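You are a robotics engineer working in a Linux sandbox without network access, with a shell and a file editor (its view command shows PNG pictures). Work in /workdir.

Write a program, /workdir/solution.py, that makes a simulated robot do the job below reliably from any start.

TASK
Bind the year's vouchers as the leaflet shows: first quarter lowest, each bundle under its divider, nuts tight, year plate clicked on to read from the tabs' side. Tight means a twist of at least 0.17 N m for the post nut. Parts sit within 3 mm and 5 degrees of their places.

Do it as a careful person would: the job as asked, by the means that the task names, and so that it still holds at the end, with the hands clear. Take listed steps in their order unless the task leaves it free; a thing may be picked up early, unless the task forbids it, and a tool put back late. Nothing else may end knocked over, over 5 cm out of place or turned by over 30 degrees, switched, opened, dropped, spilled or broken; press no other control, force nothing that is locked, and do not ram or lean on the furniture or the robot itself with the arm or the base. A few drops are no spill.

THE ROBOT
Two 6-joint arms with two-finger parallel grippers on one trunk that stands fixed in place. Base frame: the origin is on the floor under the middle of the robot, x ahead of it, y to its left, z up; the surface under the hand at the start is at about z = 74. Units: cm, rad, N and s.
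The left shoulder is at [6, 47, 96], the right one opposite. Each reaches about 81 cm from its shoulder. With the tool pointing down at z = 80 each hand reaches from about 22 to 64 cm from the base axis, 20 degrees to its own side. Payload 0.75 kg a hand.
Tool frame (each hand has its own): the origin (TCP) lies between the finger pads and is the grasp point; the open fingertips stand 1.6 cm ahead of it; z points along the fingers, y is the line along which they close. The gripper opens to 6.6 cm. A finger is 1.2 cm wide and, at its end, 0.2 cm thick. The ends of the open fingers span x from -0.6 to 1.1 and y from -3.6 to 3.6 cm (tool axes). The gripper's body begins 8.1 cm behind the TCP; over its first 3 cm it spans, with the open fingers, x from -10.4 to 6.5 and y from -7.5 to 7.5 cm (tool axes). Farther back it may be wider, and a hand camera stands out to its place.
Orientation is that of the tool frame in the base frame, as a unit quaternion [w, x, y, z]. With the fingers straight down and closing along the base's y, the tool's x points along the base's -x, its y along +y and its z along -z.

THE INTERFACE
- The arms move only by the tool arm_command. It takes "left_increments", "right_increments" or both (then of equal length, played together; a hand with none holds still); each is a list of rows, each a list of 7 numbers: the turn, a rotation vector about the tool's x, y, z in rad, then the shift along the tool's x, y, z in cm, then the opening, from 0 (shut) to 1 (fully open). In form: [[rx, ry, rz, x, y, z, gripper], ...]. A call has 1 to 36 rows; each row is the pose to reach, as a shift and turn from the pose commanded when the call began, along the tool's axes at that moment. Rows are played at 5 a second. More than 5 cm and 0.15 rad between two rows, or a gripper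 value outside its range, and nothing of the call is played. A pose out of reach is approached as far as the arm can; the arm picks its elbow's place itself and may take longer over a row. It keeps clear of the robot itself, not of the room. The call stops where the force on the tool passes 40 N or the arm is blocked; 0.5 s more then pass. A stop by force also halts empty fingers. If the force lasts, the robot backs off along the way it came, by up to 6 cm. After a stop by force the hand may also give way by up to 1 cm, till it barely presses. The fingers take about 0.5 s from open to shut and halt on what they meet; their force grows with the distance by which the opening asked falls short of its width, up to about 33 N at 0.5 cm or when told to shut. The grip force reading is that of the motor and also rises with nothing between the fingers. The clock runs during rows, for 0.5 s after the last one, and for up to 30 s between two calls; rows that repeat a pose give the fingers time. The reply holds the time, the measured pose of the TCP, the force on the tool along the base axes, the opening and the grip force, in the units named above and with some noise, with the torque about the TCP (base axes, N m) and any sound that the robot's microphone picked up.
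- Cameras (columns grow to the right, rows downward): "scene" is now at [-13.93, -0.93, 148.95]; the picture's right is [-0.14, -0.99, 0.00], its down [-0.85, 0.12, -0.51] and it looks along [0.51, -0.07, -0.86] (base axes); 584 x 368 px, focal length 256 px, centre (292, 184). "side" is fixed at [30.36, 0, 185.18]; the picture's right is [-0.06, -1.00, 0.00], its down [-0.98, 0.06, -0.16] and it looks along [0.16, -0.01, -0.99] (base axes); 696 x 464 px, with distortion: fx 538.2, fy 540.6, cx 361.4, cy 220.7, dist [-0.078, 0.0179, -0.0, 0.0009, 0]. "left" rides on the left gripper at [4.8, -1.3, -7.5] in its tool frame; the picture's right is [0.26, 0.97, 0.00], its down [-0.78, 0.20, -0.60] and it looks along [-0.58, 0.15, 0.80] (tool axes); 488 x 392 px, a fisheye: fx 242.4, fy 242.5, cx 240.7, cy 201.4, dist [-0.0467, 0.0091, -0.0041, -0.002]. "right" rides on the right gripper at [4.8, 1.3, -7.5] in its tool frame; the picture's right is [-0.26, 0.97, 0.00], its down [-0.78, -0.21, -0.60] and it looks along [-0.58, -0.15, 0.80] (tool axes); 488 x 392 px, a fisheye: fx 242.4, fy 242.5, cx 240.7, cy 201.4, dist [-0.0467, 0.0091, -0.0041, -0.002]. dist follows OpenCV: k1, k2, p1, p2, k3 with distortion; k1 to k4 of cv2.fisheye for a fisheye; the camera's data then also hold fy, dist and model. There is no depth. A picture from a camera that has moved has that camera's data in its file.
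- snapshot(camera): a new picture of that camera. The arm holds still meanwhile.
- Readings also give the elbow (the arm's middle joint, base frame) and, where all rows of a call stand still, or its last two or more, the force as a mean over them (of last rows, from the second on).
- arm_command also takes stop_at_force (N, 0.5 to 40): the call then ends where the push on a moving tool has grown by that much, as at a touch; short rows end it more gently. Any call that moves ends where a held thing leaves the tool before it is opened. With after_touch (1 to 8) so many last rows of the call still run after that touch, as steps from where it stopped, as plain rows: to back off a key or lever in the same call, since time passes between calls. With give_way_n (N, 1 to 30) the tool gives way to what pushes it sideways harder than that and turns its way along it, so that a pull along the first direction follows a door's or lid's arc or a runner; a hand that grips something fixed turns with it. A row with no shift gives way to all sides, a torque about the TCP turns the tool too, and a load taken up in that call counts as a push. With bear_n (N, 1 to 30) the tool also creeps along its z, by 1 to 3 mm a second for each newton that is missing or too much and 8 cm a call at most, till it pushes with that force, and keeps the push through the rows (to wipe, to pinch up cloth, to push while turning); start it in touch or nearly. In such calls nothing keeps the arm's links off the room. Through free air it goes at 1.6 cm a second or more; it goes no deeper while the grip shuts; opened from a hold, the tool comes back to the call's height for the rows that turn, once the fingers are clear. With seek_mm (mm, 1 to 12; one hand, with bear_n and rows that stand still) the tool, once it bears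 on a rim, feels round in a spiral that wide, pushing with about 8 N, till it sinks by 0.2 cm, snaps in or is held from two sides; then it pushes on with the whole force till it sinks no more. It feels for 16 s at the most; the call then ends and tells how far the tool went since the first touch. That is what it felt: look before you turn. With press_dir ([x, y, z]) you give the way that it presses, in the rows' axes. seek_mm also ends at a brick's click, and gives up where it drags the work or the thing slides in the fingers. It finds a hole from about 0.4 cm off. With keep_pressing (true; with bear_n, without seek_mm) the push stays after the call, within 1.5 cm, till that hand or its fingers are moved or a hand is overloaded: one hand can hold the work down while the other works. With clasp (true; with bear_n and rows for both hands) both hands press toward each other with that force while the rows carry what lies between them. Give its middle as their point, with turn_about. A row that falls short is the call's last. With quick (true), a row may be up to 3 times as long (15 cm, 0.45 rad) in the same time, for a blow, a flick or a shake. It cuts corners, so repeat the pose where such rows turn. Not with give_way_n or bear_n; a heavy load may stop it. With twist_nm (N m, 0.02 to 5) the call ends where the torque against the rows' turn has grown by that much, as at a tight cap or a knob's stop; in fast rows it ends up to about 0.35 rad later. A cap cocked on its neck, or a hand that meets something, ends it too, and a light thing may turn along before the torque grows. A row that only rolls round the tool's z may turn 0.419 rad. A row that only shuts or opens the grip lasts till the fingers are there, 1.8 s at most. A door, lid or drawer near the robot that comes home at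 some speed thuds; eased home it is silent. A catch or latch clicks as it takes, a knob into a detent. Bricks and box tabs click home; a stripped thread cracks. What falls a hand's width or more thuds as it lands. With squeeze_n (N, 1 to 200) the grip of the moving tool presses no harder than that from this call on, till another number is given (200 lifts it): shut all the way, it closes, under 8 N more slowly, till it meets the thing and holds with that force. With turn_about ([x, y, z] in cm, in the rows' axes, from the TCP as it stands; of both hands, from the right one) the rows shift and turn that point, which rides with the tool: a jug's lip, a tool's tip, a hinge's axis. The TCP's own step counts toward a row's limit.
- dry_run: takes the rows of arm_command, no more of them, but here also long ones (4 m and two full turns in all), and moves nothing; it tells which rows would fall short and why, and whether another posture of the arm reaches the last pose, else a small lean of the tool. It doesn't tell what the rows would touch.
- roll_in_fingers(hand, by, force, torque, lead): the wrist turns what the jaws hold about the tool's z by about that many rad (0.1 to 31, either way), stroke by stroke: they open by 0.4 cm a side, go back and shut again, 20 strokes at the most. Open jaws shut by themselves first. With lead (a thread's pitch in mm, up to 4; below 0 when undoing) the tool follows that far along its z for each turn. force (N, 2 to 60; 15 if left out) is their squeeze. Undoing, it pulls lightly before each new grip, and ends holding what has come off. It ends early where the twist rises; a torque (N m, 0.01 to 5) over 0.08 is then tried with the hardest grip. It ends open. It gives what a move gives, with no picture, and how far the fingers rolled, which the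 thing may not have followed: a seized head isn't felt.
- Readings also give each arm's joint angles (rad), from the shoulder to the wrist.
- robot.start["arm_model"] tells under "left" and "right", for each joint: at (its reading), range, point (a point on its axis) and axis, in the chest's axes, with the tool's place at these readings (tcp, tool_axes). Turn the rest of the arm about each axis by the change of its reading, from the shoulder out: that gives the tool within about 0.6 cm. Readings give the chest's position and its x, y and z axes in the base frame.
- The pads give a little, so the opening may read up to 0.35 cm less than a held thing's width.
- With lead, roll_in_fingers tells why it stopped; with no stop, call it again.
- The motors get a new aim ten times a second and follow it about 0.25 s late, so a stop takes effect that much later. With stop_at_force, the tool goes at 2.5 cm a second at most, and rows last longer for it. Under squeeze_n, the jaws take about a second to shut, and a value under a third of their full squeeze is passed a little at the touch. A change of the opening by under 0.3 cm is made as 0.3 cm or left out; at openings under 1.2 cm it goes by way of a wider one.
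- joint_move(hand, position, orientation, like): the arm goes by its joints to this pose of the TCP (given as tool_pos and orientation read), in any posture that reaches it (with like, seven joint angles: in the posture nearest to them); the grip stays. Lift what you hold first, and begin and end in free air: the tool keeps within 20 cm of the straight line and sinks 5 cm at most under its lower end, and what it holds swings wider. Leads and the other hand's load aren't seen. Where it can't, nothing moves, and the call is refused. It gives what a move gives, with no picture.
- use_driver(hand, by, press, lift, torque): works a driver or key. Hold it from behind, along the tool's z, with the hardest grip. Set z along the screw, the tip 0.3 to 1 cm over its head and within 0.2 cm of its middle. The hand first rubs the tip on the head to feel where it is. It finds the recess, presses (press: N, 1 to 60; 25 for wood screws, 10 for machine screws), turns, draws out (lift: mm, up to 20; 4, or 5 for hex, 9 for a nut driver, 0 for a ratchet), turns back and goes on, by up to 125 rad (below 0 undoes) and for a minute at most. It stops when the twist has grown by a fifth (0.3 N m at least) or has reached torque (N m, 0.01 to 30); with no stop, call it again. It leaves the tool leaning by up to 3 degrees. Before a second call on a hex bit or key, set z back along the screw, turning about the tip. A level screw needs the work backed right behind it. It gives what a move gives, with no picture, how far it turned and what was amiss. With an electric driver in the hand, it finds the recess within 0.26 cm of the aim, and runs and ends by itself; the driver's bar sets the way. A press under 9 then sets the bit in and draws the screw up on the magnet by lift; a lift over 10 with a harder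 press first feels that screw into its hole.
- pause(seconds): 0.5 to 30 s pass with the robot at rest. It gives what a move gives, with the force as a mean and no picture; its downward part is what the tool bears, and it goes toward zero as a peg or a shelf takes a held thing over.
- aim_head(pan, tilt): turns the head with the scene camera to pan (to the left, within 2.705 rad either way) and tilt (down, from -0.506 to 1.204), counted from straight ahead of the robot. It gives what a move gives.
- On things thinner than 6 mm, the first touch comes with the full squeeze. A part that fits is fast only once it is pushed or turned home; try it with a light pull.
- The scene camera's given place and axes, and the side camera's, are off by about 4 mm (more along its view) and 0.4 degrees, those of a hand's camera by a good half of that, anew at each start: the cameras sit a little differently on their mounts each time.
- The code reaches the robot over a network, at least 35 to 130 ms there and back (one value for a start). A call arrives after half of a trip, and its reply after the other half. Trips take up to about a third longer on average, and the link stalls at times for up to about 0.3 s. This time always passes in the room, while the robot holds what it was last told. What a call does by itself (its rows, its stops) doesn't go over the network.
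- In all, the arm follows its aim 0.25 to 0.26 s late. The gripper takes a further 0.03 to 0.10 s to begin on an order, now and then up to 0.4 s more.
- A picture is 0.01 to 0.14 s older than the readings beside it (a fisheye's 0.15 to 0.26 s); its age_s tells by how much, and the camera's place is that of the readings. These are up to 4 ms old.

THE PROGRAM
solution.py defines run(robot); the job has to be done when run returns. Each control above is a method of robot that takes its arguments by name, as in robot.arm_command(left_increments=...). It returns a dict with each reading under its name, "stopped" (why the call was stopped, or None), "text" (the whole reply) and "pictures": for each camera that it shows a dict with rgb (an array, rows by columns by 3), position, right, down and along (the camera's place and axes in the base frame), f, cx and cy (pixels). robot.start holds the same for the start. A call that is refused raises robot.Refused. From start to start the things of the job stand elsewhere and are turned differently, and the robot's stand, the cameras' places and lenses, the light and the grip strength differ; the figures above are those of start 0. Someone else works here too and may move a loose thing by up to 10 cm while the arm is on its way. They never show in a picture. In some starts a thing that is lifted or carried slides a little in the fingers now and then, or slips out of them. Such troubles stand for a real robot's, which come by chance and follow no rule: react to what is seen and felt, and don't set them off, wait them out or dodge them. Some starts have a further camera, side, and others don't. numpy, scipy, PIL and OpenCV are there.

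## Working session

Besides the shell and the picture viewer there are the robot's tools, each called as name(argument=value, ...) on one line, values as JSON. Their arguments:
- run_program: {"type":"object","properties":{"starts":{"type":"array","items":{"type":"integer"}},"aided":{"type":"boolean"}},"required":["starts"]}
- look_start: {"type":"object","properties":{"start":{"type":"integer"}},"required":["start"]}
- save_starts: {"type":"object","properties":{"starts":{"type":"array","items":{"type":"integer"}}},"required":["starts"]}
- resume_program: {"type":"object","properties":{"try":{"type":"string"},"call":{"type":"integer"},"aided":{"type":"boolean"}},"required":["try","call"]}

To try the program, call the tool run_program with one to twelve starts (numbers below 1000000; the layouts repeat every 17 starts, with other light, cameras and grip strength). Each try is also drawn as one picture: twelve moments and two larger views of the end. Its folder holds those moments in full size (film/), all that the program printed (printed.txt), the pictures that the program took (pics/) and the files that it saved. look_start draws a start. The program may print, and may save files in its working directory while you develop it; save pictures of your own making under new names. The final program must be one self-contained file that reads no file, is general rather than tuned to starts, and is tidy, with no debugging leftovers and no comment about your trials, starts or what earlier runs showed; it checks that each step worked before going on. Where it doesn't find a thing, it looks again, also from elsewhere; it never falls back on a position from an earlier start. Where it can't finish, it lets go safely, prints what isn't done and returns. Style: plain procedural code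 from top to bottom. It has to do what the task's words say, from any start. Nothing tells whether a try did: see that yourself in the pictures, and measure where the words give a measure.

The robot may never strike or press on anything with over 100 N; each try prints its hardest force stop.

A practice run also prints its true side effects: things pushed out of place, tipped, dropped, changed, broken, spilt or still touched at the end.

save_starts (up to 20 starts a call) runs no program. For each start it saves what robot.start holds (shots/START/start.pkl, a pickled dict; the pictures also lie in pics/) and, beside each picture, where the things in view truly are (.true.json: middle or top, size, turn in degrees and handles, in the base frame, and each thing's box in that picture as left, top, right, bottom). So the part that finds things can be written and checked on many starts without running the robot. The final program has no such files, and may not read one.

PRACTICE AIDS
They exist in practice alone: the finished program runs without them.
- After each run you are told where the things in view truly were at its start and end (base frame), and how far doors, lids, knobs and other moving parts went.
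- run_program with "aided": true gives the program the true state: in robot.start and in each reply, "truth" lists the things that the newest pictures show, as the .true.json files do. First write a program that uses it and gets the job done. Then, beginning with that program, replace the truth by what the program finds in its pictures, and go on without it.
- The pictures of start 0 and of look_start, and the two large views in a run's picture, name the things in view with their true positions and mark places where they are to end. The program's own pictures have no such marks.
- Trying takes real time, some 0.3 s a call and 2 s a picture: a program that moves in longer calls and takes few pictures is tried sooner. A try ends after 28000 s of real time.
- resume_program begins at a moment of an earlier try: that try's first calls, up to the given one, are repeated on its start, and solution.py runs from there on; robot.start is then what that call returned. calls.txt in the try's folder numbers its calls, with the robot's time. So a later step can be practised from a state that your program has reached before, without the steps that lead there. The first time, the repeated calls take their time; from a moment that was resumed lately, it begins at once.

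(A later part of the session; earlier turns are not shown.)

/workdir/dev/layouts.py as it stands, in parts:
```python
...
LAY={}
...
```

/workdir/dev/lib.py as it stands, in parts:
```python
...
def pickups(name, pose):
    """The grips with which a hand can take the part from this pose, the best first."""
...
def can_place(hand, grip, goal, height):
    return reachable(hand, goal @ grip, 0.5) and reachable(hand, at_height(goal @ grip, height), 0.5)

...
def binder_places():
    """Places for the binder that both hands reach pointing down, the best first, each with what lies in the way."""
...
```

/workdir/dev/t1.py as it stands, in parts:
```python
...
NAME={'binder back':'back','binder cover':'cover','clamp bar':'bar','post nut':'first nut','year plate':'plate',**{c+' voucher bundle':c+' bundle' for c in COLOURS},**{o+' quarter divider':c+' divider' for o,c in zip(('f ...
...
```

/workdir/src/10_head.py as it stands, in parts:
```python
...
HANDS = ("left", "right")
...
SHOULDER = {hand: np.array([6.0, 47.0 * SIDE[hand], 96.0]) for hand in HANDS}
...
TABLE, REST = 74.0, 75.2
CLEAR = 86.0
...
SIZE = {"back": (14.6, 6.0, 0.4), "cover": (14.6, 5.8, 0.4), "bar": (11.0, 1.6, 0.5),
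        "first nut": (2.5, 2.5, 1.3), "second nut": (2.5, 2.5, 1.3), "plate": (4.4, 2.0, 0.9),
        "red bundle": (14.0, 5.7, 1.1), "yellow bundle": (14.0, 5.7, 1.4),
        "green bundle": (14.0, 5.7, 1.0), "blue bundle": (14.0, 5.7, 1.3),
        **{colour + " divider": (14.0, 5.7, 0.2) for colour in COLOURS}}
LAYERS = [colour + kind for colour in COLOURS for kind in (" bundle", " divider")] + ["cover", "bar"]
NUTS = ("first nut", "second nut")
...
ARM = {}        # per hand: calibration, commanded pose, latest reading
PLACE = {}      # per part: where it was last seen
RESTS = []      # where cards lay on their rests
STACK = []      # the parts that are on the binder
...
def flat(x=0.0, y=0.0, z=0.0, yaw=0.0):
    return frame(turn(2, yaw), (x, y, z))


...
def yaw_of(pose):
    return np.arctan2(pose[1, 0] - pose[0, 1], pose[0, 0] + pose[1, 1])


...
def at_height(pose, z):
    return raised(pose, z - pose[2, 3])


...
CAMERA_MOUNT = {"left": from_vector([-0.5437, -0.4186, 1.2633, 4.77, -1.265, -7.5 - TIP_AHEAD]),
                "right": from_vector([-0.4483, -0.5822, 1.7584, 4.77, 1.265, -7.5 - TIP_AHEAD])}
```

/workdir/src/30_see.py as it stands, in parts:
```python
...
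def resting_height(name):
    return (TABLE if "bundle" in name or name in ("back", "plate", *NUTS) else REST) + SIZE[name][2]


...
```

```bash
cd /workdir; cat src/35_small.py src/40_survey.py src/50_plan.py src/60_handle.py
```

```text
# ---------------------------------------------------------------- finding the nuts and the plate

def lettering(scale, blur):
    """The plate's face at so many pixels to the cm, rows along y, with the places of its pixels."""
    face = np.ones((171, 401), np.float32)
    for digit, x in YEAR:
        cv2.polylines(face, [np.round((np.array(DIGITS[digit]) + (x + 2, 0.85)) * 100).astype(np.int32)], False, 0, 19)
    x, y = np.meshgrid(np.arange(-int(2 * scale), int(2 * scale) + 1) / scale, np.arange(-int(0.8 * scale), int(0.8 * scale) + 1) / scale)
    return sample(cv2.GaussianBlur(face, (0, 0), 100 * blur), np.dstack([x + 2, y + 0.85]) * 100), np.dstack([x, y, 0 * x])


def fit_plate(view, pose, slack=LEVEL):
    """Lays the lettering on the picture; poses are in the camera's frame. Returns the pose and the likeness."""
    first, hold, likeness = pose, np.diag(0.25 / np.array(slack) ** 2), 0.0
    pixel = norm(pose[:3, 3]) / view["picture"]["f"]
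    for blur in (0.2, 0.2, 0.2, 0.12, 0.12, 0.06, 0.06, 0.0, 0.0, 0.0):
        grey = cv2.GaussianBlur(view["rgb"].mean(2), (0, 0), max(blur / pixel, 0.3))
        face, points = lettering(14, np.hypot(blur, 0.9 * pixel))
        shown = sample(view["open"], project(view, apply(pose, points))) > 0.9
        if shown.mean() < 0.3:
            return first, 0.0
        values, *moved = (sample(grey, project(view, apply(pose @ from_vector(step), points)))[shown]
                          for step in np.vstack([np.zeros(6), np.diag([0.03] * 3 + [0.05] * 3), -np.diag([0.03] * 3 + [0.05] * 3)]))
        slopes = (np.array(moved[:6]) - moved[6:]).T / ([0.06] * 3 + [0.1] * 3)
        terms = np.c_[slopes, face[shown], np.ones(shown.sum()), points[shown][:, 0]] / (3 * values.std() + 1)
        normal, drift = terms.T @ terms, np.r_[hold @ to_vector(inv(first) @ pose), 0, 0, 0]
        normal[:6, :6] += hold
        step = np.linalg.solve(normal, -terms.T @ values / (3 * values.std() + 1) - drift)
        pose, likeness = pose @ from_vector(np.clip(step[:6], -0.25, 0.25)), np.corrcoef(values, face[shown])[0, 1]
    return pose, likeness


def find_plate(view, centre, half, z=TABLE + 0.9):
    """The plate's pose near this point, or None."""
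    scale, camera = 7, camera_pose(view)
    pixels, steps = plan_view(view, flat(*centre, z), half + 2.5, scale)
    grey = sample(cv2.GaussianBlur(view["rgb"].mean(2), (0, 0), 0.6), pixels)
    plain = (norm(view["tones"][..., 1:], axis=2) < 0.11) * view["open"]
    plain = cv2.blur(sample(plain.astype(np.float32), pixels), (13, 13))
    face, matches, middle = lettering(scale, 0.11)[0], [], (len(steps) - 1) / 2
    for yaw in np.radians(np.arange(0, 360, 9)):
        spin = cv2.getRotationMatrix2D((middle, middle), np.degrees(yaw), 1)
        score = cv2.matchTemplate(cv2.warpAffine(grey, spin, grey.shape), face, cv2.TM_CCOEFF_NORMED)
        i0, j0 = face.shape[0] // 2, face.shape[1] // 2
        _, best, _, (j, i) = cv2.minMaxLoc(score * (cv2.warpAffine(plain, spin, grey.shape)[i0:-i0, j0:-j0] > 0.4))
        matches.append((best, flat(*centre, z, yaw) @ flat(steps[j + j0], steps[i + i0])))
    fits = [fit_plate(view, inv(camera) @ guess) for score, guess in sorted(matches, key=lambda match: -match[0])[:5] if score > 0.4]
    pose, likeness = max(fits, key=lambda one: one[1], default=(None, 0))
    return levelled(camera @ pose) if likeness > 0.8 else None


def fit_nut(view, pose, slack=LEVEL):
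    """Fits a nut's rim and hole; poses are in the camera's frame. Returns None if it isn't there."""
    edges = np.vstack([circle(0, 0, 0, 1.22, "metal", count=32), circle(0, 0, 0, 0.36, "metal", -1)])
    result = fit(view, pose, edges, (2.9, 2.5, 2, 1.5, 1.25), (slack[0], slack[1], 0.001, *slack[3:]))
    return result["pose"] if result["found"] > 0.5 and result["seen"] > 0.3 else None


def find_nuts(view, centre, half, z=TABLE + 1.3):
    """The poses of the nuts that lie free near this point."""
    scale, camera = 7, camera_pose(view)
    pixels, steps = plan_view(view, flat(*centre, z), half + 2.5, scale)
    light, red, blue = np.moveaxis(sample(view["tones"], pixels), 2, 0)
    radii = np.hypot(*np.mgrid[-17:18, -17:18]) / scale

    def mean(image, inner, outer):
        ring = ((radii >= inner) & (radii < outer)).astype(np.float32)
        return cv2.filter2D(image.astype(np.float32), -1, ring / ring.sum())

    hole = mean(light, 0.55, 1.1) - mean(light, 0, 0.3)
    sheen = mean(blue - red, 0.45, 1.1) - mean(blue - red, 1.5, 2.4)
    free = (mean(np.hypot(red, blue) < 0.1, 1.5, 2.4) > 0.55) * (mean(np.hypot(red, blue) < 0.3, 0.5, 1.1) > 0.9)
    score = np.minimum(hole / 0.12, sheen / 0.03) * free * (mean(sample(view["open"], pixels), 0, 1.3) > 0.9)
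    score, nuts = score * (hole > 0) * np.clip(hole, 0, 1) ** 0.5 * (score > 1), []
    for _ in range(3):
        _, best, _, (j, i) = cv2.minMaxLoc(score)
        pose = fit_nut(view, inv(camera) @ flat(centre[0] + steps[j], centre[1] + steps[i], z)) if best > 0 else None
        if pose is not None and hole_depth(view, pose, 0.85) > 0.2:
            nuts.append(levelled(camera @ pose))
        cv2.circle(score, (j, i), 2 * scale, 0, -1)
    return nuts


# ---------------------------------------------------------------- keeping track of the parts

def corners_of(name, margin=0.0):
    length, width, thick = SIZE[name]
    low = -3.95 if "divider" in name else -width / 2
    return np.array([(x, y, z) for x in (-length / 2 - margin, length / 2 + margin) for y in (low - margin, width / 2 + margin)
                     for z in (0, -thick)])


def covers(name, point, margin):
    corners, local = corners_of(name, margin), apply(inv(PLACE[name]), point)
    return (corners.min(0)[:2] < local[:2]).all() and (local[:2] < corners.max(0)[:2]).all()


def loose_nuts(view, centre, half):
    """The nuts that the picture shows, without the holes and letters of other parts."""
    others = [name for name in PLACE if name not in NUTS and name not in STACK]
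    return [pose for pose in find_nuts(view, centre, half) if not any(covers(name, pose[:3, 3], 0.2) for name in others)]


def middle_of(view):
    camera = camera_pose(view)
    return camera[:2, 3] + 12 * camera[:2, 2]


def lookout(hand, radius, bearing, z, twist, lean):
    bearing, twist = -SIDE[hand] * bearing, -SIDE[hand] * twist
    place = SHOULDER[hand] + radius * turn(2, bearing)[:, 0]
    return flat(place[0], place[1], z) @ pointing_down(bearing + twist, lean)


def survey():
    """Looks over the table with each hand in turn, calibrates the arms and notes where the parts are."""
    nuts = []
    for hand in HANDS:
        views = []
        for spot in LOOKOUTS:
            use(hand)
            travel(hand, lookout(hand, *spot))
            views.append(look(hand))
        find_mount(views)
        for view in views:
            for name, sighting in search(view, ["back"] + LAYERS[:-1]).items():
                add_sighting(sighting, 6, resting_height(name))
            calibrate(4)
        calibrate(6)
        for mark in sorted(MARKS, key=lambda mark: len(mark["sightings"])):
            PLACE[mark["name"]] = mark["pose"]
        for view in views:
            if "bar" not in PLACE and (sighting := search(view, ["bar"]).get("bar")):
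                PLACE["bar"] = levelled(seen_pose(sighting))
            if "plate" not in PLACE and (pose := find_plate(view, middle_of(view), 18)) is not None:
                PLACE["plate"] = pose
        nuts += [pose for view in views for pose in loose_nuts(view, middle_of(view), 18)]
    for name in NUTS:
        nuts = [pose for pose in nuts if not any(covers(other, pose[:3, 3], 0.5) for other in PLACE)]
        if nuts:
            PLACE[name] = max(nuts, key=lambda pose: sum(apart(pose, other)[0] < 1.5 for other in nuts))
    RESTS.extend(at_height(PLACE[name], REST) for name in PLACE if resting_height(name) - SIZE[name][2] > TABLE + 0.5)


def use(hand):
    """Gets the other hand out of the way."""
    park(HANDS[1 - HANDS.index(hand)])


def sight(view, name, half=14):
    """Where the picture shows a resting part, at or around its last place. None if it doesn't."""
    last = PLACE[name]
    if name == "plate":
        return find_plate(view, last[:2, 3], half, last[2, 3])
    if name in NUTS:
        twin = PLACE.get(NUTS[1 - NUTS.index(name)], np.eye(4))
        nuts = [pose for pose in loose_nuts(view, last[:2, 3], half) if norm((pose - twin)[:2, 3]) > 1.5]
        return min(nuts, key=lambda pose: apart(pose, last)[0], default=None)
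    sighting = fit_part(view, name, inv(camera_pose(view)) @ last, True, LEVEL if name == "bar" else LOOSE)
    sighting = sighting or search(view, [name], last[:2, 3], half).get(name)
    if sighting is None:
        return None
    if name != "bar" and tilt_of(seen_pose(sighting)) < 0.04 and sighting["found"] > 0.85:
        add_sighting(sighting)
        calibrate()
    pose = seen_pose(sighting)
    return levelled(pose) if tilt_of(pose) < 0.04 else pose

# ---------------------------------------------------------------- planning grips

def hand_points(gap):
    points = [(x, y, -9.7) for x in np.linspace(-10.4, 6.5, 13) for y in np.linspace(-7.5, 7.5, 11)]
    for back in np.arange(0, 9.7, 0.6):
        thick = np.interp(back, (0, 2.9, 3.0, 6.5), (0.23, 1.4, 2.3, 3.6))
        points += [(x, side * (gap / 2 + y), -back) for side in (1, -1) for y in (0, thick / 2, thick)
                   for x in np.linspace(TIP_FAR - 0.36 * back, TIP_NEAR + 0.22 * back, 2 + int(back / 1.5))]
    return np.array(points)


def gap_to_box(points, pose, low, high):
    """How far the points stay from a box that reaches from its pose down to the table."""
    local = apply(inv(pose), points)
    return np.c_[low - local[:, :2], local[:, :2] - high, local[:, 2]].max(1).min()


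def room(points, ignore):
    """How far the points stay from the leaflet, the robot's stand, the posts and the parts."""
    x, y, z = points.T
    gaps = [np.maximum(72.0 + 0.2 * (z - TABLE) - x, np.abs(y) - 30).min(), np.maximum(x - 18.5, z - 79.5).min()]
    for name in set(PLACE) - set(ignore) - set(STACK):
        corners = corners_of(name)[:, :2]
        gaps.append(gap_to_box(points, PLACE[name], corners.min(0), corners.max(0)))
    if "back" not in ignore:
        gaps += [gap_to_box(points, PLACE["back"] @ flat(*post, POST_HEIGHT), -0.7, 0.7) for post in POSTS]
        gaps.append(gap_to_box(points, PLACE["back"] @ flat(z=stack_height()), (-7.3, -4), (7.3, 3)))
    return min(gaps)


def stack_height():
    return sum(SIZE[name][2] for name in STACK if name in LAYERS)


def footprint(name, margin):
    length, width, _ = SIZE[name]
    return np.array([(x, y, -9) for x in np.linspace(-1, 1, int(length) + 4) * (length / 2 + 0.6 * margin)
                     for y in np.linspace(-1, 1, int(width) + 4) * (width / 2 + margin)])


def free_room(name, pose, ignore=()):
    """How much room is left round a part, with space for the fingers, if it is put down there."""
    points = apply(pose, footprint(name, 2.2))
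    return min([room(points, (name, *ignore))] + [gap_to_box(points, rest, (-5, -5), (5, 5)) for rest in RESTS])


def grips(name):
    """The ways to take a part: a cost, the hand's pose in the part's frame, and the width between the fingers."""
    length, width, thick = SIZE[name]
    depth = thick - 0.3 if "bundle" in name else {"back": 0.4, "cover": 0.6, "bar": 0.4, "plate": 0.6}.get(name, 0.55)
    offsets, yaws = (0,), (0, np.pi)
    if name in NUTS:
        depth, yaws = 0.9, np.arange(16) * np.pi / 8
    elif name == "plate":
        yaws = np.arange(4) * np.pi / 2
    elif "divider" in name:
        offsets = [x for x in (0, -1.1, 1.1, -2, 2) if abs(x - TAB_X[name.split()[0]]) > 2.7]
    else:
        offsets = (0, -1, 1, -2, 2) + (-3.2, 3.2) * ("bundle" in name)
    for lean in (0, 0.15, 0.3, 0.45, 0.6, 0.72):
        for yaw in yaws:
            across = abs(np.sin(yaw)) > 0.5 and name == "plate"
            for offset in offsets:
                middle = 0.0 if name in NUTS and lean == 0 else (TIP_NEAR + TIP_FAR) / 2
                grip = flat(offset, 0, 0.48 * np.sin(lean) - depth, yaw) @ pointing_down(0, lean) @ flat(x=-middle)
                yield lean + 0.12 * abs(offset) + 0.2 * across, grip, length if across else width


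def opening_for(width):
    return min(width + 1.8, FULL_OPENING)


def pickups(name, pose):
    """The grips with which a hand can take the part from this pose, the best first."""
    options = []
    for cost, grip, width in grips(name):
        for hand in HANDS:
            if reachable(hand, pose @ grip, 0.4) and reachable(hand, raised(pose @ grip, 3.5), 0.4):
                spare = room(apply(pose @ grip, hand_points(opening_for(width))), [name])
                if spare > 0.05:
                    twist = abs(joints_for(hand, pose @ grip)[5])
                    options.append((cost + max(0.6 - spare, 0) + 0.02 * twist, hand, grip, width))
    return [option[1:] for option in sorted(options, key=lambda option: option[0])]


def can_place(hand, grip, goal, height):
    return reachable(hand, goal @ grip, 0.5) and reachable(hand, at_height(goal @ grip, height), 0.5)

# ---------------------------------------------------------------- taking and putting down

def squeeze_for(name):
    return 8 if "divider" in name else 20


def held_pose(view, name, guess):
    """Where the picture shows a held part, in the hand's frame. None if it doesn't."""
    mount = ARM[view["hand"]]["mount"]
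    sighting = fit_part(view, name, inv(mount) @ guess)
    return sighting and mount @ sighting["pose"]


def take(hand, name, grip, width):
    """Takes a part up, after two looks at it. Returns False if it has to be planned anew."""
    use(hand)
    travel(hand, at_height(PLACE[name] @ grip, CLEAR))
    set_grip(hand, opening_for(width))
    for height in (None, 2.0):
        if height:
            follow(hand, line(true_pose(hand), raised(PLACE[name] @ grip, height + 0.7), 1.5))
        last, pose = PLACE[name], sight(look(hand), name)
        if pose is None:
            raise Trouble(f"the {name} is not where it was")
        PLACE[name] = pose
        if apart(last, pose)[0] > 1.2 or (apart(last, pose)[1] > 0.15 and name not in NUTS):
            return False
    goal = PLACE[name] @ grip
    settle(hand, at_height(goal, PLACE[name][2, 3] + 0.6))
    glide(hand, goal)
    gap = set_grip(hand, 0, squeeze_for(name))
    if not width - 0.6 < gap < width + 0.3:
        set_grip(hand, opening_for(width))
        raise Trouble(f"the fingers missed the {name}")
    ARM[hand]["held"] = inv(true_pose(hand)) @ PLACE[name]
    forget_mark(name)
    rise(hand)
    return True


def put_down(hand, name, goal):
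    arm = ARM[hand]
    pose = goal @ inv(arm["held"])
    travel(hand, at_height(pose, CLEAR))
    follow(hand, line(true_pose(hand), raised(pose, 2.5), 1.5))
    settle(hand, raised(pose, 0.8), 0.25)
    glide(hand, raised(pose, -0.1))
    set_grip(hand, opening_for(arm["gap"]))
    PLACE[name] = goal
    rise(hand)


def binder_places():
    """Places for the binder that both hands reach pointing down, the best first, each with what lies in the way."""
    places = []
    for x in np.arange(26.5, 37, 1.5):
        for y in np.arange(-9, 8, 1.5):
            for slant in (0, -0.25, 0.25):
                pose = flat(x, y, TABLE + 0.4, np.pi / 2 + slant)
                if all(reachable(hand, flat(x, y + 2 * shift, 87) @ pointing_down(), 0.5) for hand in HANDS for shift in (-1, 1)):
                    blockers = [name for name in PLACE if name != "back" and free_room("back", pose, set(PLACE) - {name}) < 0.2]
                    if free_room("back", pose, PLACE) >= 0.2:
                        cost = len(blockers) + 0.01 * np.hypot(x - 29, y + 1) + 0.3 * abs(slant) - 0.1 * min(free_room("back", pose, blockers), 2)
                        places.append((cost, pose, blockers))
    return [place[1:] for place in sorted(places, key=lambda place: place[0])]
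```

```bash
cd /workdir; cat dev/logger.py dev/exp4.py dev/exp3.py dev/rp.py dev/layouts.py dev/p1.py build.py
```

```text
import pickle as _pk, time as _tm, traceback as _tb, copy as _cp
_NAME={'binder back':'back','binder cover':'cover','clamp bar':'bar','post nut':'nut','year plate':'plate',**{c+' voucher bundle':c+' bundle' for c in COLOURS},**{o+' quarter divider':c+' divider' for o,c in zip(('first','second','third','fourth'),COLOURS)}}
_LOG=[];_NOTE=open('notes.txt','w');_T0=_tm.time();_N=[0];TRUTH={}
np.set_printoptions(precision=2,suppress=True,linewidth=200)
def note(*a):
    print('[%d]'%_N[0],*[round(float(x),3) if isinstance(x,(float,np.floating)) else x for x in a],file=_NOTE,flush=True)
def short(T): return np.r_[T[:3,3],np.degrees([yaw_of(T),tilt_of(T)])]
class Proxy:
    def __init__(s,r): s.r=r;s.start=r.start;s.Refused=r.Refused
    def __getattr__(s,n):
        f=getattr(s.r,n)
        def g(**k):
            try: rep=f(**k)
            except s.r.Refused as e:
                note('REFUSED',n,str(e)[:300]);raise
            _N[0]+=1
            e={'n':_N[0],'call':n,'args':k,'reply':{a:b for a,b in rep.items() if a!='pictures'},'where':[f.name for f in _tb.extract_stack()[:-1]][-6:]}
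            if n=='snapshot':
                p=dict(rep['pictures'][k['camera']]);p['rgb']=cv2.imencode('.png',p['rgb'])[1];e['pic']=p
                e['state']=_pk.dumps((ARM,PLACE,STACK))
                for t in rep.get('truth',[]): TRUTH[_NAME.get(t['name'],t['name'])]=t
            if rep.get('stopped'): note('STOPPED',n,rep['stopped'])
            _LOG.append(e);return rep
        return g
def checkpoint(label):
    _pk.dump((_N[0],ARM,PLACE,STACK,MARKS,RESTS),open('ck_%s.pkl'%label.replace(' ','_'),'wb'));note('CHECKPOINT',label,'t=%d'%(_tm.time()-_T0))
def restore(path):
    n,a,p,s,m,r=_pk.load(open(path,'rb'));_N[0]=n;ARM.update(a);PLACE.update(p);STACK[:]=s;MARKS[:]=m;RESTS[:]=r
def logged(body,robot):
    try: body(Proxy(robot))
    except Exception: note(_tb.format_exc());print(_tb.format_exc()[-400:])
    note('END t=%d cpu=%d'%(_tm.time()-_T0,_tm.process_time()))
    _pk.dump(_LOG,open('log.pkl','wb'))
def tr(n):
    t=TRUTH.get(n);return t and (t['centre'],t['yaw'],t['tilt'])
def body(robot):
    wake(robot)
    restore('/workdir/runs/011_start2/ck_binder.pkl')
    B={}
    for hand in HANDS:
        use(hand);set_grip(hand,6.6);travel(hand,at_height(PLACE['back'],86)@flat(-2*SIDE[hand],0,0,np.pi*(hand=='right'))@flat(yaw=np.pi)@pointing_down())
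        B[hand]=sight(look(hand),'back');note(hand,short(B[hand]),tr('back'))
    PLACE['bar']=flat(64.65,41.4,75.7,np.radians(179))
    for name in LAYERS:
        seat=flat(0,1.8*(name=='bar'),stack_height()+SIZE[name][2])
        o=[x for x in pickups(name,PLACE[name]) if can_place(x[0],x[1],PLACE['back']@seat,CLEAR)]
        if not o: note('no grip',name);continue
        hand,grip,width=o[0];note(name,hand,to_vector(grip));arm=ARM[hand]
        if not take(hand,name,grip,width): take(hand,name,grip,width)
        back=B[hand];top=back@flat(0,1.8*(name=='bar'),POST_HEIGHT+SIZE[name][2])
        eye=(inv(arm['held'])@arm['mount'])[:3,3];note('eye',eye)
        for tag,dy in (('A',-4.5 if eye[1]>0 else -7),('B',8 if eye[1]<0 else 10)):
            travel(hand,top@flat(-eye[0]+1.5*np.sign(eye[0]),dy,3.5)@inv(arm['held']));v=look(hand);note(tag)
        h=held_pose(v,name,arm['held']);note('held',None if h is None else to_vector(inv(arm['held'])@h))
        if h is not None: arm['held']=h
        n0=_N[0];g=raised(top,.3)@inv(arm['held'])
        follow(hand,line(true_pose(hand),raised(g,2),1.5));settle(hand,g,.05)
        note('settled',_N[0]-n0,to_vector(inv(top)@true_pose(hand)@arm['held'])*[57,57,57,10,10,10])
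        v=look(hand);h=held_pose(v,name,arm['held']);note('C held',None if h is None else to_vector(inv(arm['held'])@h)*[57,57,57,10,10,10],tr(name))
        follow(hand,line(true_pose(hand),raised(g,-1.3),.4))
        note('in',to_vector(inv(top)@true_pose(hand)@arm['held'])*[57,57,57,10,10,10],arm['force'])
        v=look(hand);h=held_pose(v,name,arm['held']);note('D held',None if h is None else to_vector(inv(arm['held'])@h)*[57,57,57,10,10,10],tr(name))
        if h is None or apart(h,arm['held'])[0]>.3 or apart(h,arm['held'])[1]>.06: note('FAILED');rise(hand);return
        end=back@seat@inv(arm['held']);end=at_height(end,max(end[2,3],back[2,3]+stack_height()+.05))
        glide(hand,end)
        note('down',to_vector(inv(back@seat)@true_pose(hand)@arm['held'])*[57,57,57,10,10,10],arm['force'])
        set_grip(hand,opening_for(width));STACK.append(name);rise(hand,84);look(hand);note('E',tr(name),tr('back'))
        checkpoint(name)
def run(robot): logged(body,robot)
def tr(n):
    t=TRUTH.get(n);return t and (t['centre'],t['yaw'],t['tilt'])
def body(robot):
    wake(robot)
    survey();checkpoint('survey')
    places=binder_places();note([(short(p),b) for p,b in places[:3]])
    goal=places[0][0]
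    hand,grip,width=next(o for o in pickups('back',PLACE['back']) if can_place(o[0],o[1],goal,CLEAR))
    note(hand,to_vector(grip))
    note(take(hand,'back',grip,width),ARM[hand]['gap'])
    v=look(hand);h=held_pose(v,'back',ARM[hand]['held']);note('held',None if h is None else to_vector(inv(ARM[hand]['held'])@h),tr('back'))
    put_down(hand,'back',goal)
    travel(hand,raised(true_pose(hand),3))
    p=sight(look(hand),'back');note('back',short(p),tr('back'));PLACE['back']=p
    checkpoint('binder')
    global squeeze_for
    for name,sq in (('red bundle',20),('red divider',5),('blue divider',12),('green divider',33),('cover',33),('yellow divider',8)):
        squeeze_for=lambda n:sq
        o=pickups(name,PLACE[name])
        if not o: note('no grip',name);continue
        hand,grip,width=o[0];note(name,hand,to_vector(grip),tr(name))
        try:
            note(take(hand,name,grip,width),ARM[hand]['gap'],_LOG[-1]['reply'].get(hand+'_grasp_force'))
            v=look(hand);h=held_pose(v,name,ARM[hand]['held']);note('held',None if h is None else to_vector(inv(ARM[hand]['held'])@h),tr(name))
            put_down(hand,name,PLACE[name]);look(hand);note(tr(name))
        except Trouble as e: note('TROUBLE',e);rise(hand)
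def run(robot): logged(body,robot)
from t1 import *
import glob
def loadlog(pat):
    d=sorted(glob.glob('/workdir/runs/'+pat))[-1]
    return pickle.load(open(d+'/log.pkl','rb'))
class Rep:
    def snapshot(s,camera): return {'pictures':{camera:s.p}}
def at(L,n):
    e=next(e for e in L if e['n']==n and 'pic' in e)
    a,p,s=pickle.loads(e['state'])[:3];ARM.update(a);PLACE.clear();PLACE.update(p);STACK[:]=s
    R=Rep();R.p=dict(e['pic']);R.p['rgb']=cv2.imdecode(R.p['rgb'],1);lib.ROBOT=R
    v=look(e['args']['camera']);v['truth']={NAME.get(t['name'],t['name']):t for t in e['reply'].get('truth',[])};v['n']=n
    return v
def pics(L): return [(e['n'],e['where'][-4:-1]) for e in L if 'pic' in e]
def show(v,sc=1): 
    im=np.ascontiguousarray((255*(v['rgb']/255)**.7).astype(np.uint8)[::-1,::-1]);im=cv2.resize(im,None,fx=sc,fy=sc,interpolation=cv2.INTER_AREA if sc<1 else cv2.INTER_CUBIC)
    cv2.putText(im,str(v['n']),(3,14),0,.5,(255,255,0),1);return im
import json,glob,pickle
import numpy as np
from t1 import *
LAY={}
for s in range(17):
    T={}
    for f in sorted(glob.glob(f'/workdir/shots/{s}/pics/*.true.json')):
        for t in json.load(open(f))['things']:
            T[(t['name'],tuple(t['centre']))]=t
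    LAY[s]=list(T.values())
if __name__=='__main__':
  W=330;ims=[]
  for s in range(17):
    im=np.full((300,420,3),235,np.uint8)
    def px(p): return (int((62-p[1])*3.1),int((100-p[0])*3.5))
    for h in HANDS:
        cv2.circle(im,px(SHOULDER[h]),4,(0,0,0),-1)
        pts=np.array([px(SHOULDER[h][:2]+59.8*np.array([np.cos(a),np.sin(a)])) for a in np.linspace(-1.5,1.5,60)]);cv2.polylines(im,[pts],False,(170,170,170),1)
    for t in LAY[s]:
        n=NAME.get(t['name'],t['name']);sz=t['size']
        T=flat(*t['centre'][:2],0,np.radians(t['yaw']))
        col={'red':(220,0,0),'yellow':(200,170,0),'green':(0,150,0),'blue':(0,0,220),'back':(0,0,0),'cover':(120,30,60),'bar':(90,90,90),'nut':(255,0,255),'plate':(0,200,200)}.get(n.split()[0],(150,120,80))
        pts=np.array([px(apply(T,[a*sz[0]/2,b*sz[1]/2,0])) for a,b in((1,1),(1,-1),(-1,-1),(-1,1))])
        (cv2.fillPoly(im,[pts],col) if 'bundle' in n or n in('nut','plate') else cv2.polylines(im,[pts],True,col,1))
        if n=='back':
            for p in POSTS: cv2.circle(im,px(apply(T,[*p,0])),2,(0,0,0),-1)
    cv2.putText(im,str(s),(5,20),0,.7,(0,0,0),2);ims.append(im)
  sv('a',ims[:16],4)
from rp import *
L=loadlog('012_start2');ims=[]
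B=flat(27.97,-1.5,74.5,np.radians(89.7))
for n in (60,66,80,82,101,115,117,137,156,158):
    v=at(L,n)
    if n in (80,82,115,117,156,158):
        name={80:'red bundle',82:'red bundle',115:'red divider',117:'red divider'}.get(n,'yellow bundle');a=ARM[v['hand']]
        h=held_pose(v,name,a['held']);hide(v,hull_mask(v,inv(a['mount'])@h,corners_of(name)))
    low=0 if n<100 else 1.1 if n<130 else 1.3
    out=[]
    for R in (.27,.29,.31):
        lib.POST_RADIUS=R;P=find_posts(v,B,low);out.append(None if P is None else np.array(DBG[::2]))
    lib.POST_RADIUS=.29;P=find_posts(v,B,low)
    print(n,v['hand'],None if P is None else (apply(inv(B)@P,[0,1.8,7.8])-[0,1.8,7.8])*10,None if P is None else round(yaw_of(inv(B)@P)*57.3,2),np.array(DBG),out)
    P=B if P is None else P;T=inv(camera_pose(v))@P
    for p in POSTS:
        u=project(v,apply(T,[*p,7.0]))
        x,y=np.meshgrid(np.arange(-100,100)/4+u[0],np.arange(-100,100)/4+u[1])
        im=cv2.remap(v['rgb'],x.astype('f4'),y.astype('f4'),cv2.INTER_CUBIC).clip(0,255);im=np.ascontiguousarray((255*(im/255)**.7).astype(np.uint8))
        for q in (project(v,apply(T,post_outline(p,inv(T)[:3,3],low)[::2,:3]))-u)*4+100: cv2.circle(im,tuple(q.round().astype(int)),1,(0,255,0),-1)
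        cv2.putText(im,str(n),(3,14),0,.5,(255,255,0),1);ims.append(im)
sv('a',ims,8)
import glob,sys
extra=sys.argv[1:]
src=''.join(open(f).read() for f in sorted(glob.glob('/workdir/src/[0-9]*.py')))
open('/workdir/dev/lib.py','w').write(src)
if extra!=['lib']:
    open('/workdir/solution.py','w').write(src.rstrip()+'\n'+''.join('\n\n'+open(f).read() for f in extra))
```

View /workdir/start0/pics/000_side.png

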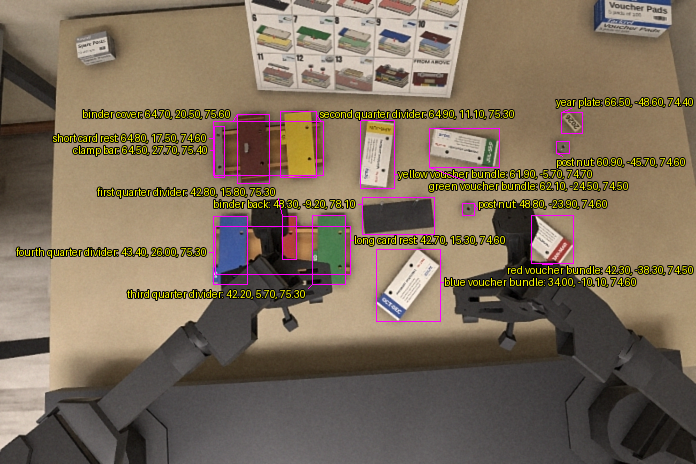

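```bash
cd /workdir; python3 build.py lib; cd dev; cat t1.py | head -20; cat vis.py | grep -n "def sv" -A8; python3 layouts.py; cat > r1.py <<'E'
from layouts import *
def setup(s):
    for h in HANDS: ARM[h]={"errors":np.zeros(12),"mount":CAMERA_MOUNT[h],"opening":1.0}
    PLACE.clear();RESTS.clear();STACK.clear();k=0
    for t in LAY[s]:
        n=NAME.get(t['name'],t['name'])
        if n=='nut': n=NUTS[k];k+=1
        if n in SIZE: PLACE[n]=flat(*t['centre'][:2],resting_height(n),np.radians(t['yaw']))
    RESTS.extend(at_height(PLACE[name], REST) for name in PLACE if resting_height(name) - SIZE[name][2] > TABLE + 0.5)
if __name__=='__main__':
  for s in range(17):
    setup(s)
    pl=binder_places();goal=pl[0][0]
    out=[]
    for n in ['back']+LAYERS+list(NUTS)+['plate']:
        if n not in PLACE: out.append(n+':MISSING');continue
        o=pickups(n,PLACE[n])
        g=goal if n=='back' else goal@flat(z=3)
        o2=[x for x in o if can_place(x[0],x[1],g,CLEAR)]
        def d(x): return '%s l%.2f o%.1f'%(x[0][0],np.arccos(-x[1][2,2]),x[1][0,3])
        if not o: out.append(n+':NONE(%.0f,%.0f,%.0f)'%(*PLACE[n][:2,3],np.degrees(yaw_of(PLACE[n]))))
        elif not o2: out.append(n+':regrasp '+d(o[0]))
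        elif np.arccos(-o2[0][1][2,2])>.01 or abs(o2[0][1][0,3])>2.5: out.append(n+':'+d(o2[0]))
    print(s,goal[:2,3],round(yaw_of(goal),2),pl[0][1],'|',' | '.join(out))
E
time python3 r1.py
```

```text
import lib,pickle,time,sys
from lib import *
from vis import sv
np.set_printoptions(precision=2,suppress=True,linewidth=220)
NAME={'binder back':'back','binder cover':'cover','clamp bar':'bar','post nut':'first nut','year plate':'plate',**{c+' voucher bundle':c+' bundle' for c in COLOURS},**{o+' quarter divider':c+' divider' for o,c in zip(('first','second','third','fourth'),COLOURS)}}
def tp(t):
    n=NAME[t['name']];T=flat(*t['centre'][:2],t['foot_top_z'][0]+SIZE[n][2],np.radians(t['yaw']))
    return T@flat(0,.55) if 'divider' in n else T
class Fake:
    def __init__(s,L): s.start=L[0]['r']
    def snapshot(s,camera): return {'pictures':{camera:s.l['pic']}}
def view(R,l):
    R.l=l;take_readings(l['r']);return look(l['cam'])
def load(s):
    L=[l for l in pickle.load(open(f'/workdir/runs/006_start{s}/log.pkl','rb')) if l['kind']=='pic']
    R=Fake(L);wake(R);return R,L
FL=['back']+LAYERS
if __name__=='__main__':
  for s in (0,18,36,54,72,90):
    R,L=load(s);t0=time.time()
42:def sv(name,ims,cols=None):
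43-    cols=cols or len(ims)
44-    ims=list(ims)
45-    h=max(i.shape[0] for i in ims); w=max(i.shape[1] for i in ims)
46-    ims=[cv2.copyMakeBorder(np.ascontiguousarray(i),0,h-i.shape[0],0,w-i.shape[1],0) for i in ims]
47-    while len(ims)%cols: ims.append(np.zeros_like(ims[0]))
48-    cv2.imwrite('/workdir/pics/'+name+'.png',np.vstack([np.hstack(ims[i:i+cols]) for i in range(0,len(ims),cols)])[...,::-1])
49-def circle(x,y,r,z=0,n=24):
50-    a=np.arange(n)*2*np.pi/n
0 [26.5  4.5] 1.82 [] | yellow bundle:NONE(62,-6,169) | yellow divider:regrasp l l0.60 o0.8 | green bundle:r l0.15 o0.4 | cover:l l0.30 o-0.4 | bar:l l0.15 o-0.4 | second nut:MISSING | plate:r l0.15 o0.4
1 [28.   4.5] 1.57 [] | yellow divider:l l0.15 o0.7 | green bundle:NONE(77,-34,114) | blue bundle:r l0.45 o-0.6 | cover:l l0.15 o0.6 | second nut:MISSING | plate:l l0.45 o-0.4
2 [28.  -1.5] 1.57 [] | yellow divider:l l0.15 o1.6 | green bundle:r l0.60 o-0.7 | blue bundle:l l0.60 o0.7 | cover:l l0.15 o0.6 | second nut:MISSING
3 [29.5 -1.5] 1.57 [] | yellow divider:NONE(67,11,-170) | cover:l l0.30 o0.6 | bar:l l0.15 o0.6 | first nut:r l0.60 o0.2 | second nut:MISSING | plate:regrasp r l0.45 o-0.4
4 [26.5 -1.5] 1.57 [] | yellow divider:l l0.30 o0.7 | green bundle:NONE(66,10,88) | cover:l l0.30 o0.6 | bar:l l0.30 o-0.4 | first nut:r l0.45 o0.4 | second nut:MISSING
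5 [29.5 -1.5] 1.57 [] | yellow divider:l l0.45 o0.7 | blue bundle:NONE(62,-10,110) | cover:l l0.15 o0.6 | first nut:r l0.60 o-0.0 | second nut:MISSING | plate:NONE(76,-34,-21)
6 [28.  3.] 1.57 [] | yellow divider:l l0.15 o0.7 | green bundle:l l0.60 o1.7 | cover:l l0.15 o0.6 | bar:l l0.15 o-0.4 | second nut:MISSING | plate:NONE(72,-24,106)
7 [29.5 -1.5] 1.57 [] | yellow bundle:l l0.60 o-0.3 | yellow divider:l l0.30 o0.7 | cover:l l0.30 o0.6 | bar:l l0.30 o0.6 | second nut:MISSING | plate:r l0.60 o0.3
8 [26.5 -1.5] 1.57 [] | yellow bundle:regrasp r l0.72 o-2.9 | yellow divider:l l0.30 o0.7 | green bundle:r l0.15 o0.4 | cover:l l0.30 o-0.4 | bar:l l0.30 o-0.4 | second nut:MISSING
9 [28.  -1.5] 1.57 [] | yellow bundle:r l0.15 o0.4 | yellow divider:NONE(65,7,-179) | cover:l l0.45 o-0.4 | bar:l l0.15 o0.6 | second nut:MISSING | plate:r l0.15 o-0.4
10 [29.5  1.5] 1.57 [] | yellow divider:l l0.45 o0.7 | green bundle:regrasp r l0.60 o-0.3 | blue bundle:NONE(58,12,49) | cover:l l0.15 o-0.4 | second nut:MISSING | plate:l l0.15 o0.4
11 [29.5 -1.5] 1.57 [] | yellow bundle:r l0.30 o1.6 | yellow divider:l l0.45 o1.6 | green bundle:regrasp l l0.72 o2.9 | cover:l l0.45 o0.6 | bar:l l0.45 o0.6 | second nut:MISSING | plate:r l0.15 o-0.0
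12 [26.5  4.5] 1.57 [] | yellow bundle:r l0.30 o0.4 | green bundle:NONE(65,8,-131) | second nut:MISSING | plate:regrasp r l0.60 o-0.3
13 [28.  -1.5] 1.57 [] | yellow bundle:NONE(65,-13,-70) | yellow divider:l l0.45 o1.6 | cover:l l0.45 o0.6 | bar:l l0.60 o-0.3 | second nut:MISSING | plate:NONE(74,-53,-46)
14 [29.5 -1.5] 1.57 [] | red bundle:r l0.15 o0.4 | yellow bundle:regrasp r l0.60 o0.7 | yellow divider:l l0.45 o0.7 | green bundle:regrasp r l0.72 o-2.9 | cover:l l0.30 o-0.4 | bar:l l0.30 o-0.4 | second nut:MISSING
15 [29.5 -1.5] 1.57 [] | yellow bundle:regrasp r l0.72 o-2.9 | yellow divider:l l0.15 o0.7 | green bundle:NONE(66,6,-145) | second nut:MISSING | plate:r l0.60 o-0.0
16 [26.5 -1.5] 1.57 [] | red bundle:r l0.30 o0.4 | yellow divider:l l0.45 o0.7 | green bundle:NONE(66,-18,-49) | blue bundle:regrasp r l0.72 o0.7 | cover:l l0.30 o0.6 | second nut:MISSING
real	0m28.929s
user	0m29.047s
sys	0m0.024s
```

```bash
cd /workdir/dev; sed -i "s/if n=='nut'/if n=='first nut'/" r1.py; python3 - <<'E'
from layouts import *
import collections
D=collections.defaultdict(list)
for s in range(17):
    for t in LAY[s]:
        if t['name'] not in NAME: D[t['name']].append((s,t['centre'],t['size'],t['yaw']))
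for k,v in D.items():
    print(k,len(v),v[0][2],'x',min(a[1][0] for a in v),max(a[1][0] for a in v),'y',min(a[1][1] for a in v),max(a[1][1] for a in v))
for s in range(17):
    print(s,[(t['name'][:9],t['centre'][:2],round(min(norm(np.array(t['centre'][:2])-SHOULDER[h][:2]) for h in HANDS),1)) for t in LAY[s] if t['name'] in('post nut','year plate')])
E
```

```text
long card rest 17 [28.0, 10.0, 1.2] x 37.8 45.9 y 13.5 41.1
short card rest 11 [23.0, 10.0, 1.2] x 64.0 67.7 y 13.8 45.4
0 [('post nut', [60.9, -45.7], np.float64(54.9)), ('post nut', [48.8, -23.9], np.float64(48.6)), ('year plat', [66.5, -48.6], np.float64(60.5))]
1 [('post nut', [60.1, -24.2], np.float64(58.7)), ('post nut', [30.9, -6.1], np.float64(47.9)), ('year plat', [60.1, 8.0], np.float64(66.7))]
2 [('post nut', [68.3, -21.7], np.float64(67.2)), ('post nut', [45.3, -20.8], np.float64(47.2)), ('year plat', [60.8, -35.7], np.float64(56.0))]
3 [('post nut', [59.4, -15.7], np.float64(61.9)), ('post nut', [66.9, -14.1], np.float64(69.2)), ('year plat', [66.0, -21.9], np.float64(65.0))]
4 [('post nut', [60.2, 0.4], np.float64(71.5)), ('post nut', [68.0, -28.7], np.float64(64.6)), ('year plat', [53.5, -42.2], np.float64(47.7))]
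5 [('post nut', [59.3, -21.0], np.float64(59.3)), ('post nut', [68.8, -22.1], np.float64(67.6)), ('year plat', [76.4, -33.5], np.float64(71.7))]
6 [('post nut', [53.2, -0.5], np.float64(66.3)), ('post nut', [62.6, -30.7], np.float64(58.9)), ('year plat', [72.4, -24.2], np.float64(70.2))]
7 [('post nut', [27.8, -5.2], np.float64(47.1)), ('post nut', [55.8, -28.3], np.float64(53.2)), ('year plat', [60.3, -9.5], np.float64(66.0))]
8 [('post nut', [38.1, -10.4], np.float64(48.7)), ('post nut', [49.9, -26.6], np.float64(48.4)), ('year plat', [53.9, -38.0], np.float64(48.7))]
9 [('post nut', [77.1, -45.7], np.float64(71.1)), ('post nut', [57.0, -26.0], np.float64(55.2)), ('year plat', [66.6, -55.8], np.float64(61.2))]
10 [('post nut', [43.0, -5.9], np.float64(55.3)), ('post nut', [50.3, -20.1], np.float64(51.8)), ('year plat', [44.6, -0.3], np.float64(60.6))]
11 [('post nut', [65.1, -39.2], np.float64(59.6)), ('post nut', [39.7, -32.0], np.float64(36.9)), ('year plat', [55.5, -13.6], np.float64(59.7))]
12 [('post nut', [67.5, -27.8], np.float64(64.4)), ('post nut', [51.1, -27.0], np.float64(49.3)), ('year plat', [64.0, -11.5], np.float64(68.0))]
13 [('post nut', [51.4, -37.2], np.float64(46.4)), ('post nut', [54.9, -26.8], np.float64(52.9)), ('year plat', [73.9, -53.2], np.float64(68.2))]
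14 [('post nut', [45.0, -40.9], np.float64(39.5)), ('post nut', [61.6, -32.1], np.float64(57.6)), ('year plat', [48.8, -29.8], np.float64(46.1))]
15 [('post nut', [31.6, -7.1], np.float64(47.4)), ('post nut', [57.2, -42.1], np.float64(51.4)), ('year plat', [70.2, -31.1], np.float64(66.1))]
16 [('post nut', [50.1, -45.9], np.float64(44.1)), ('post nut', [28.1, -13.7], np.float64(40.0)), ('year plat', [54.3, -34.5], np.float64(49.9))]
```

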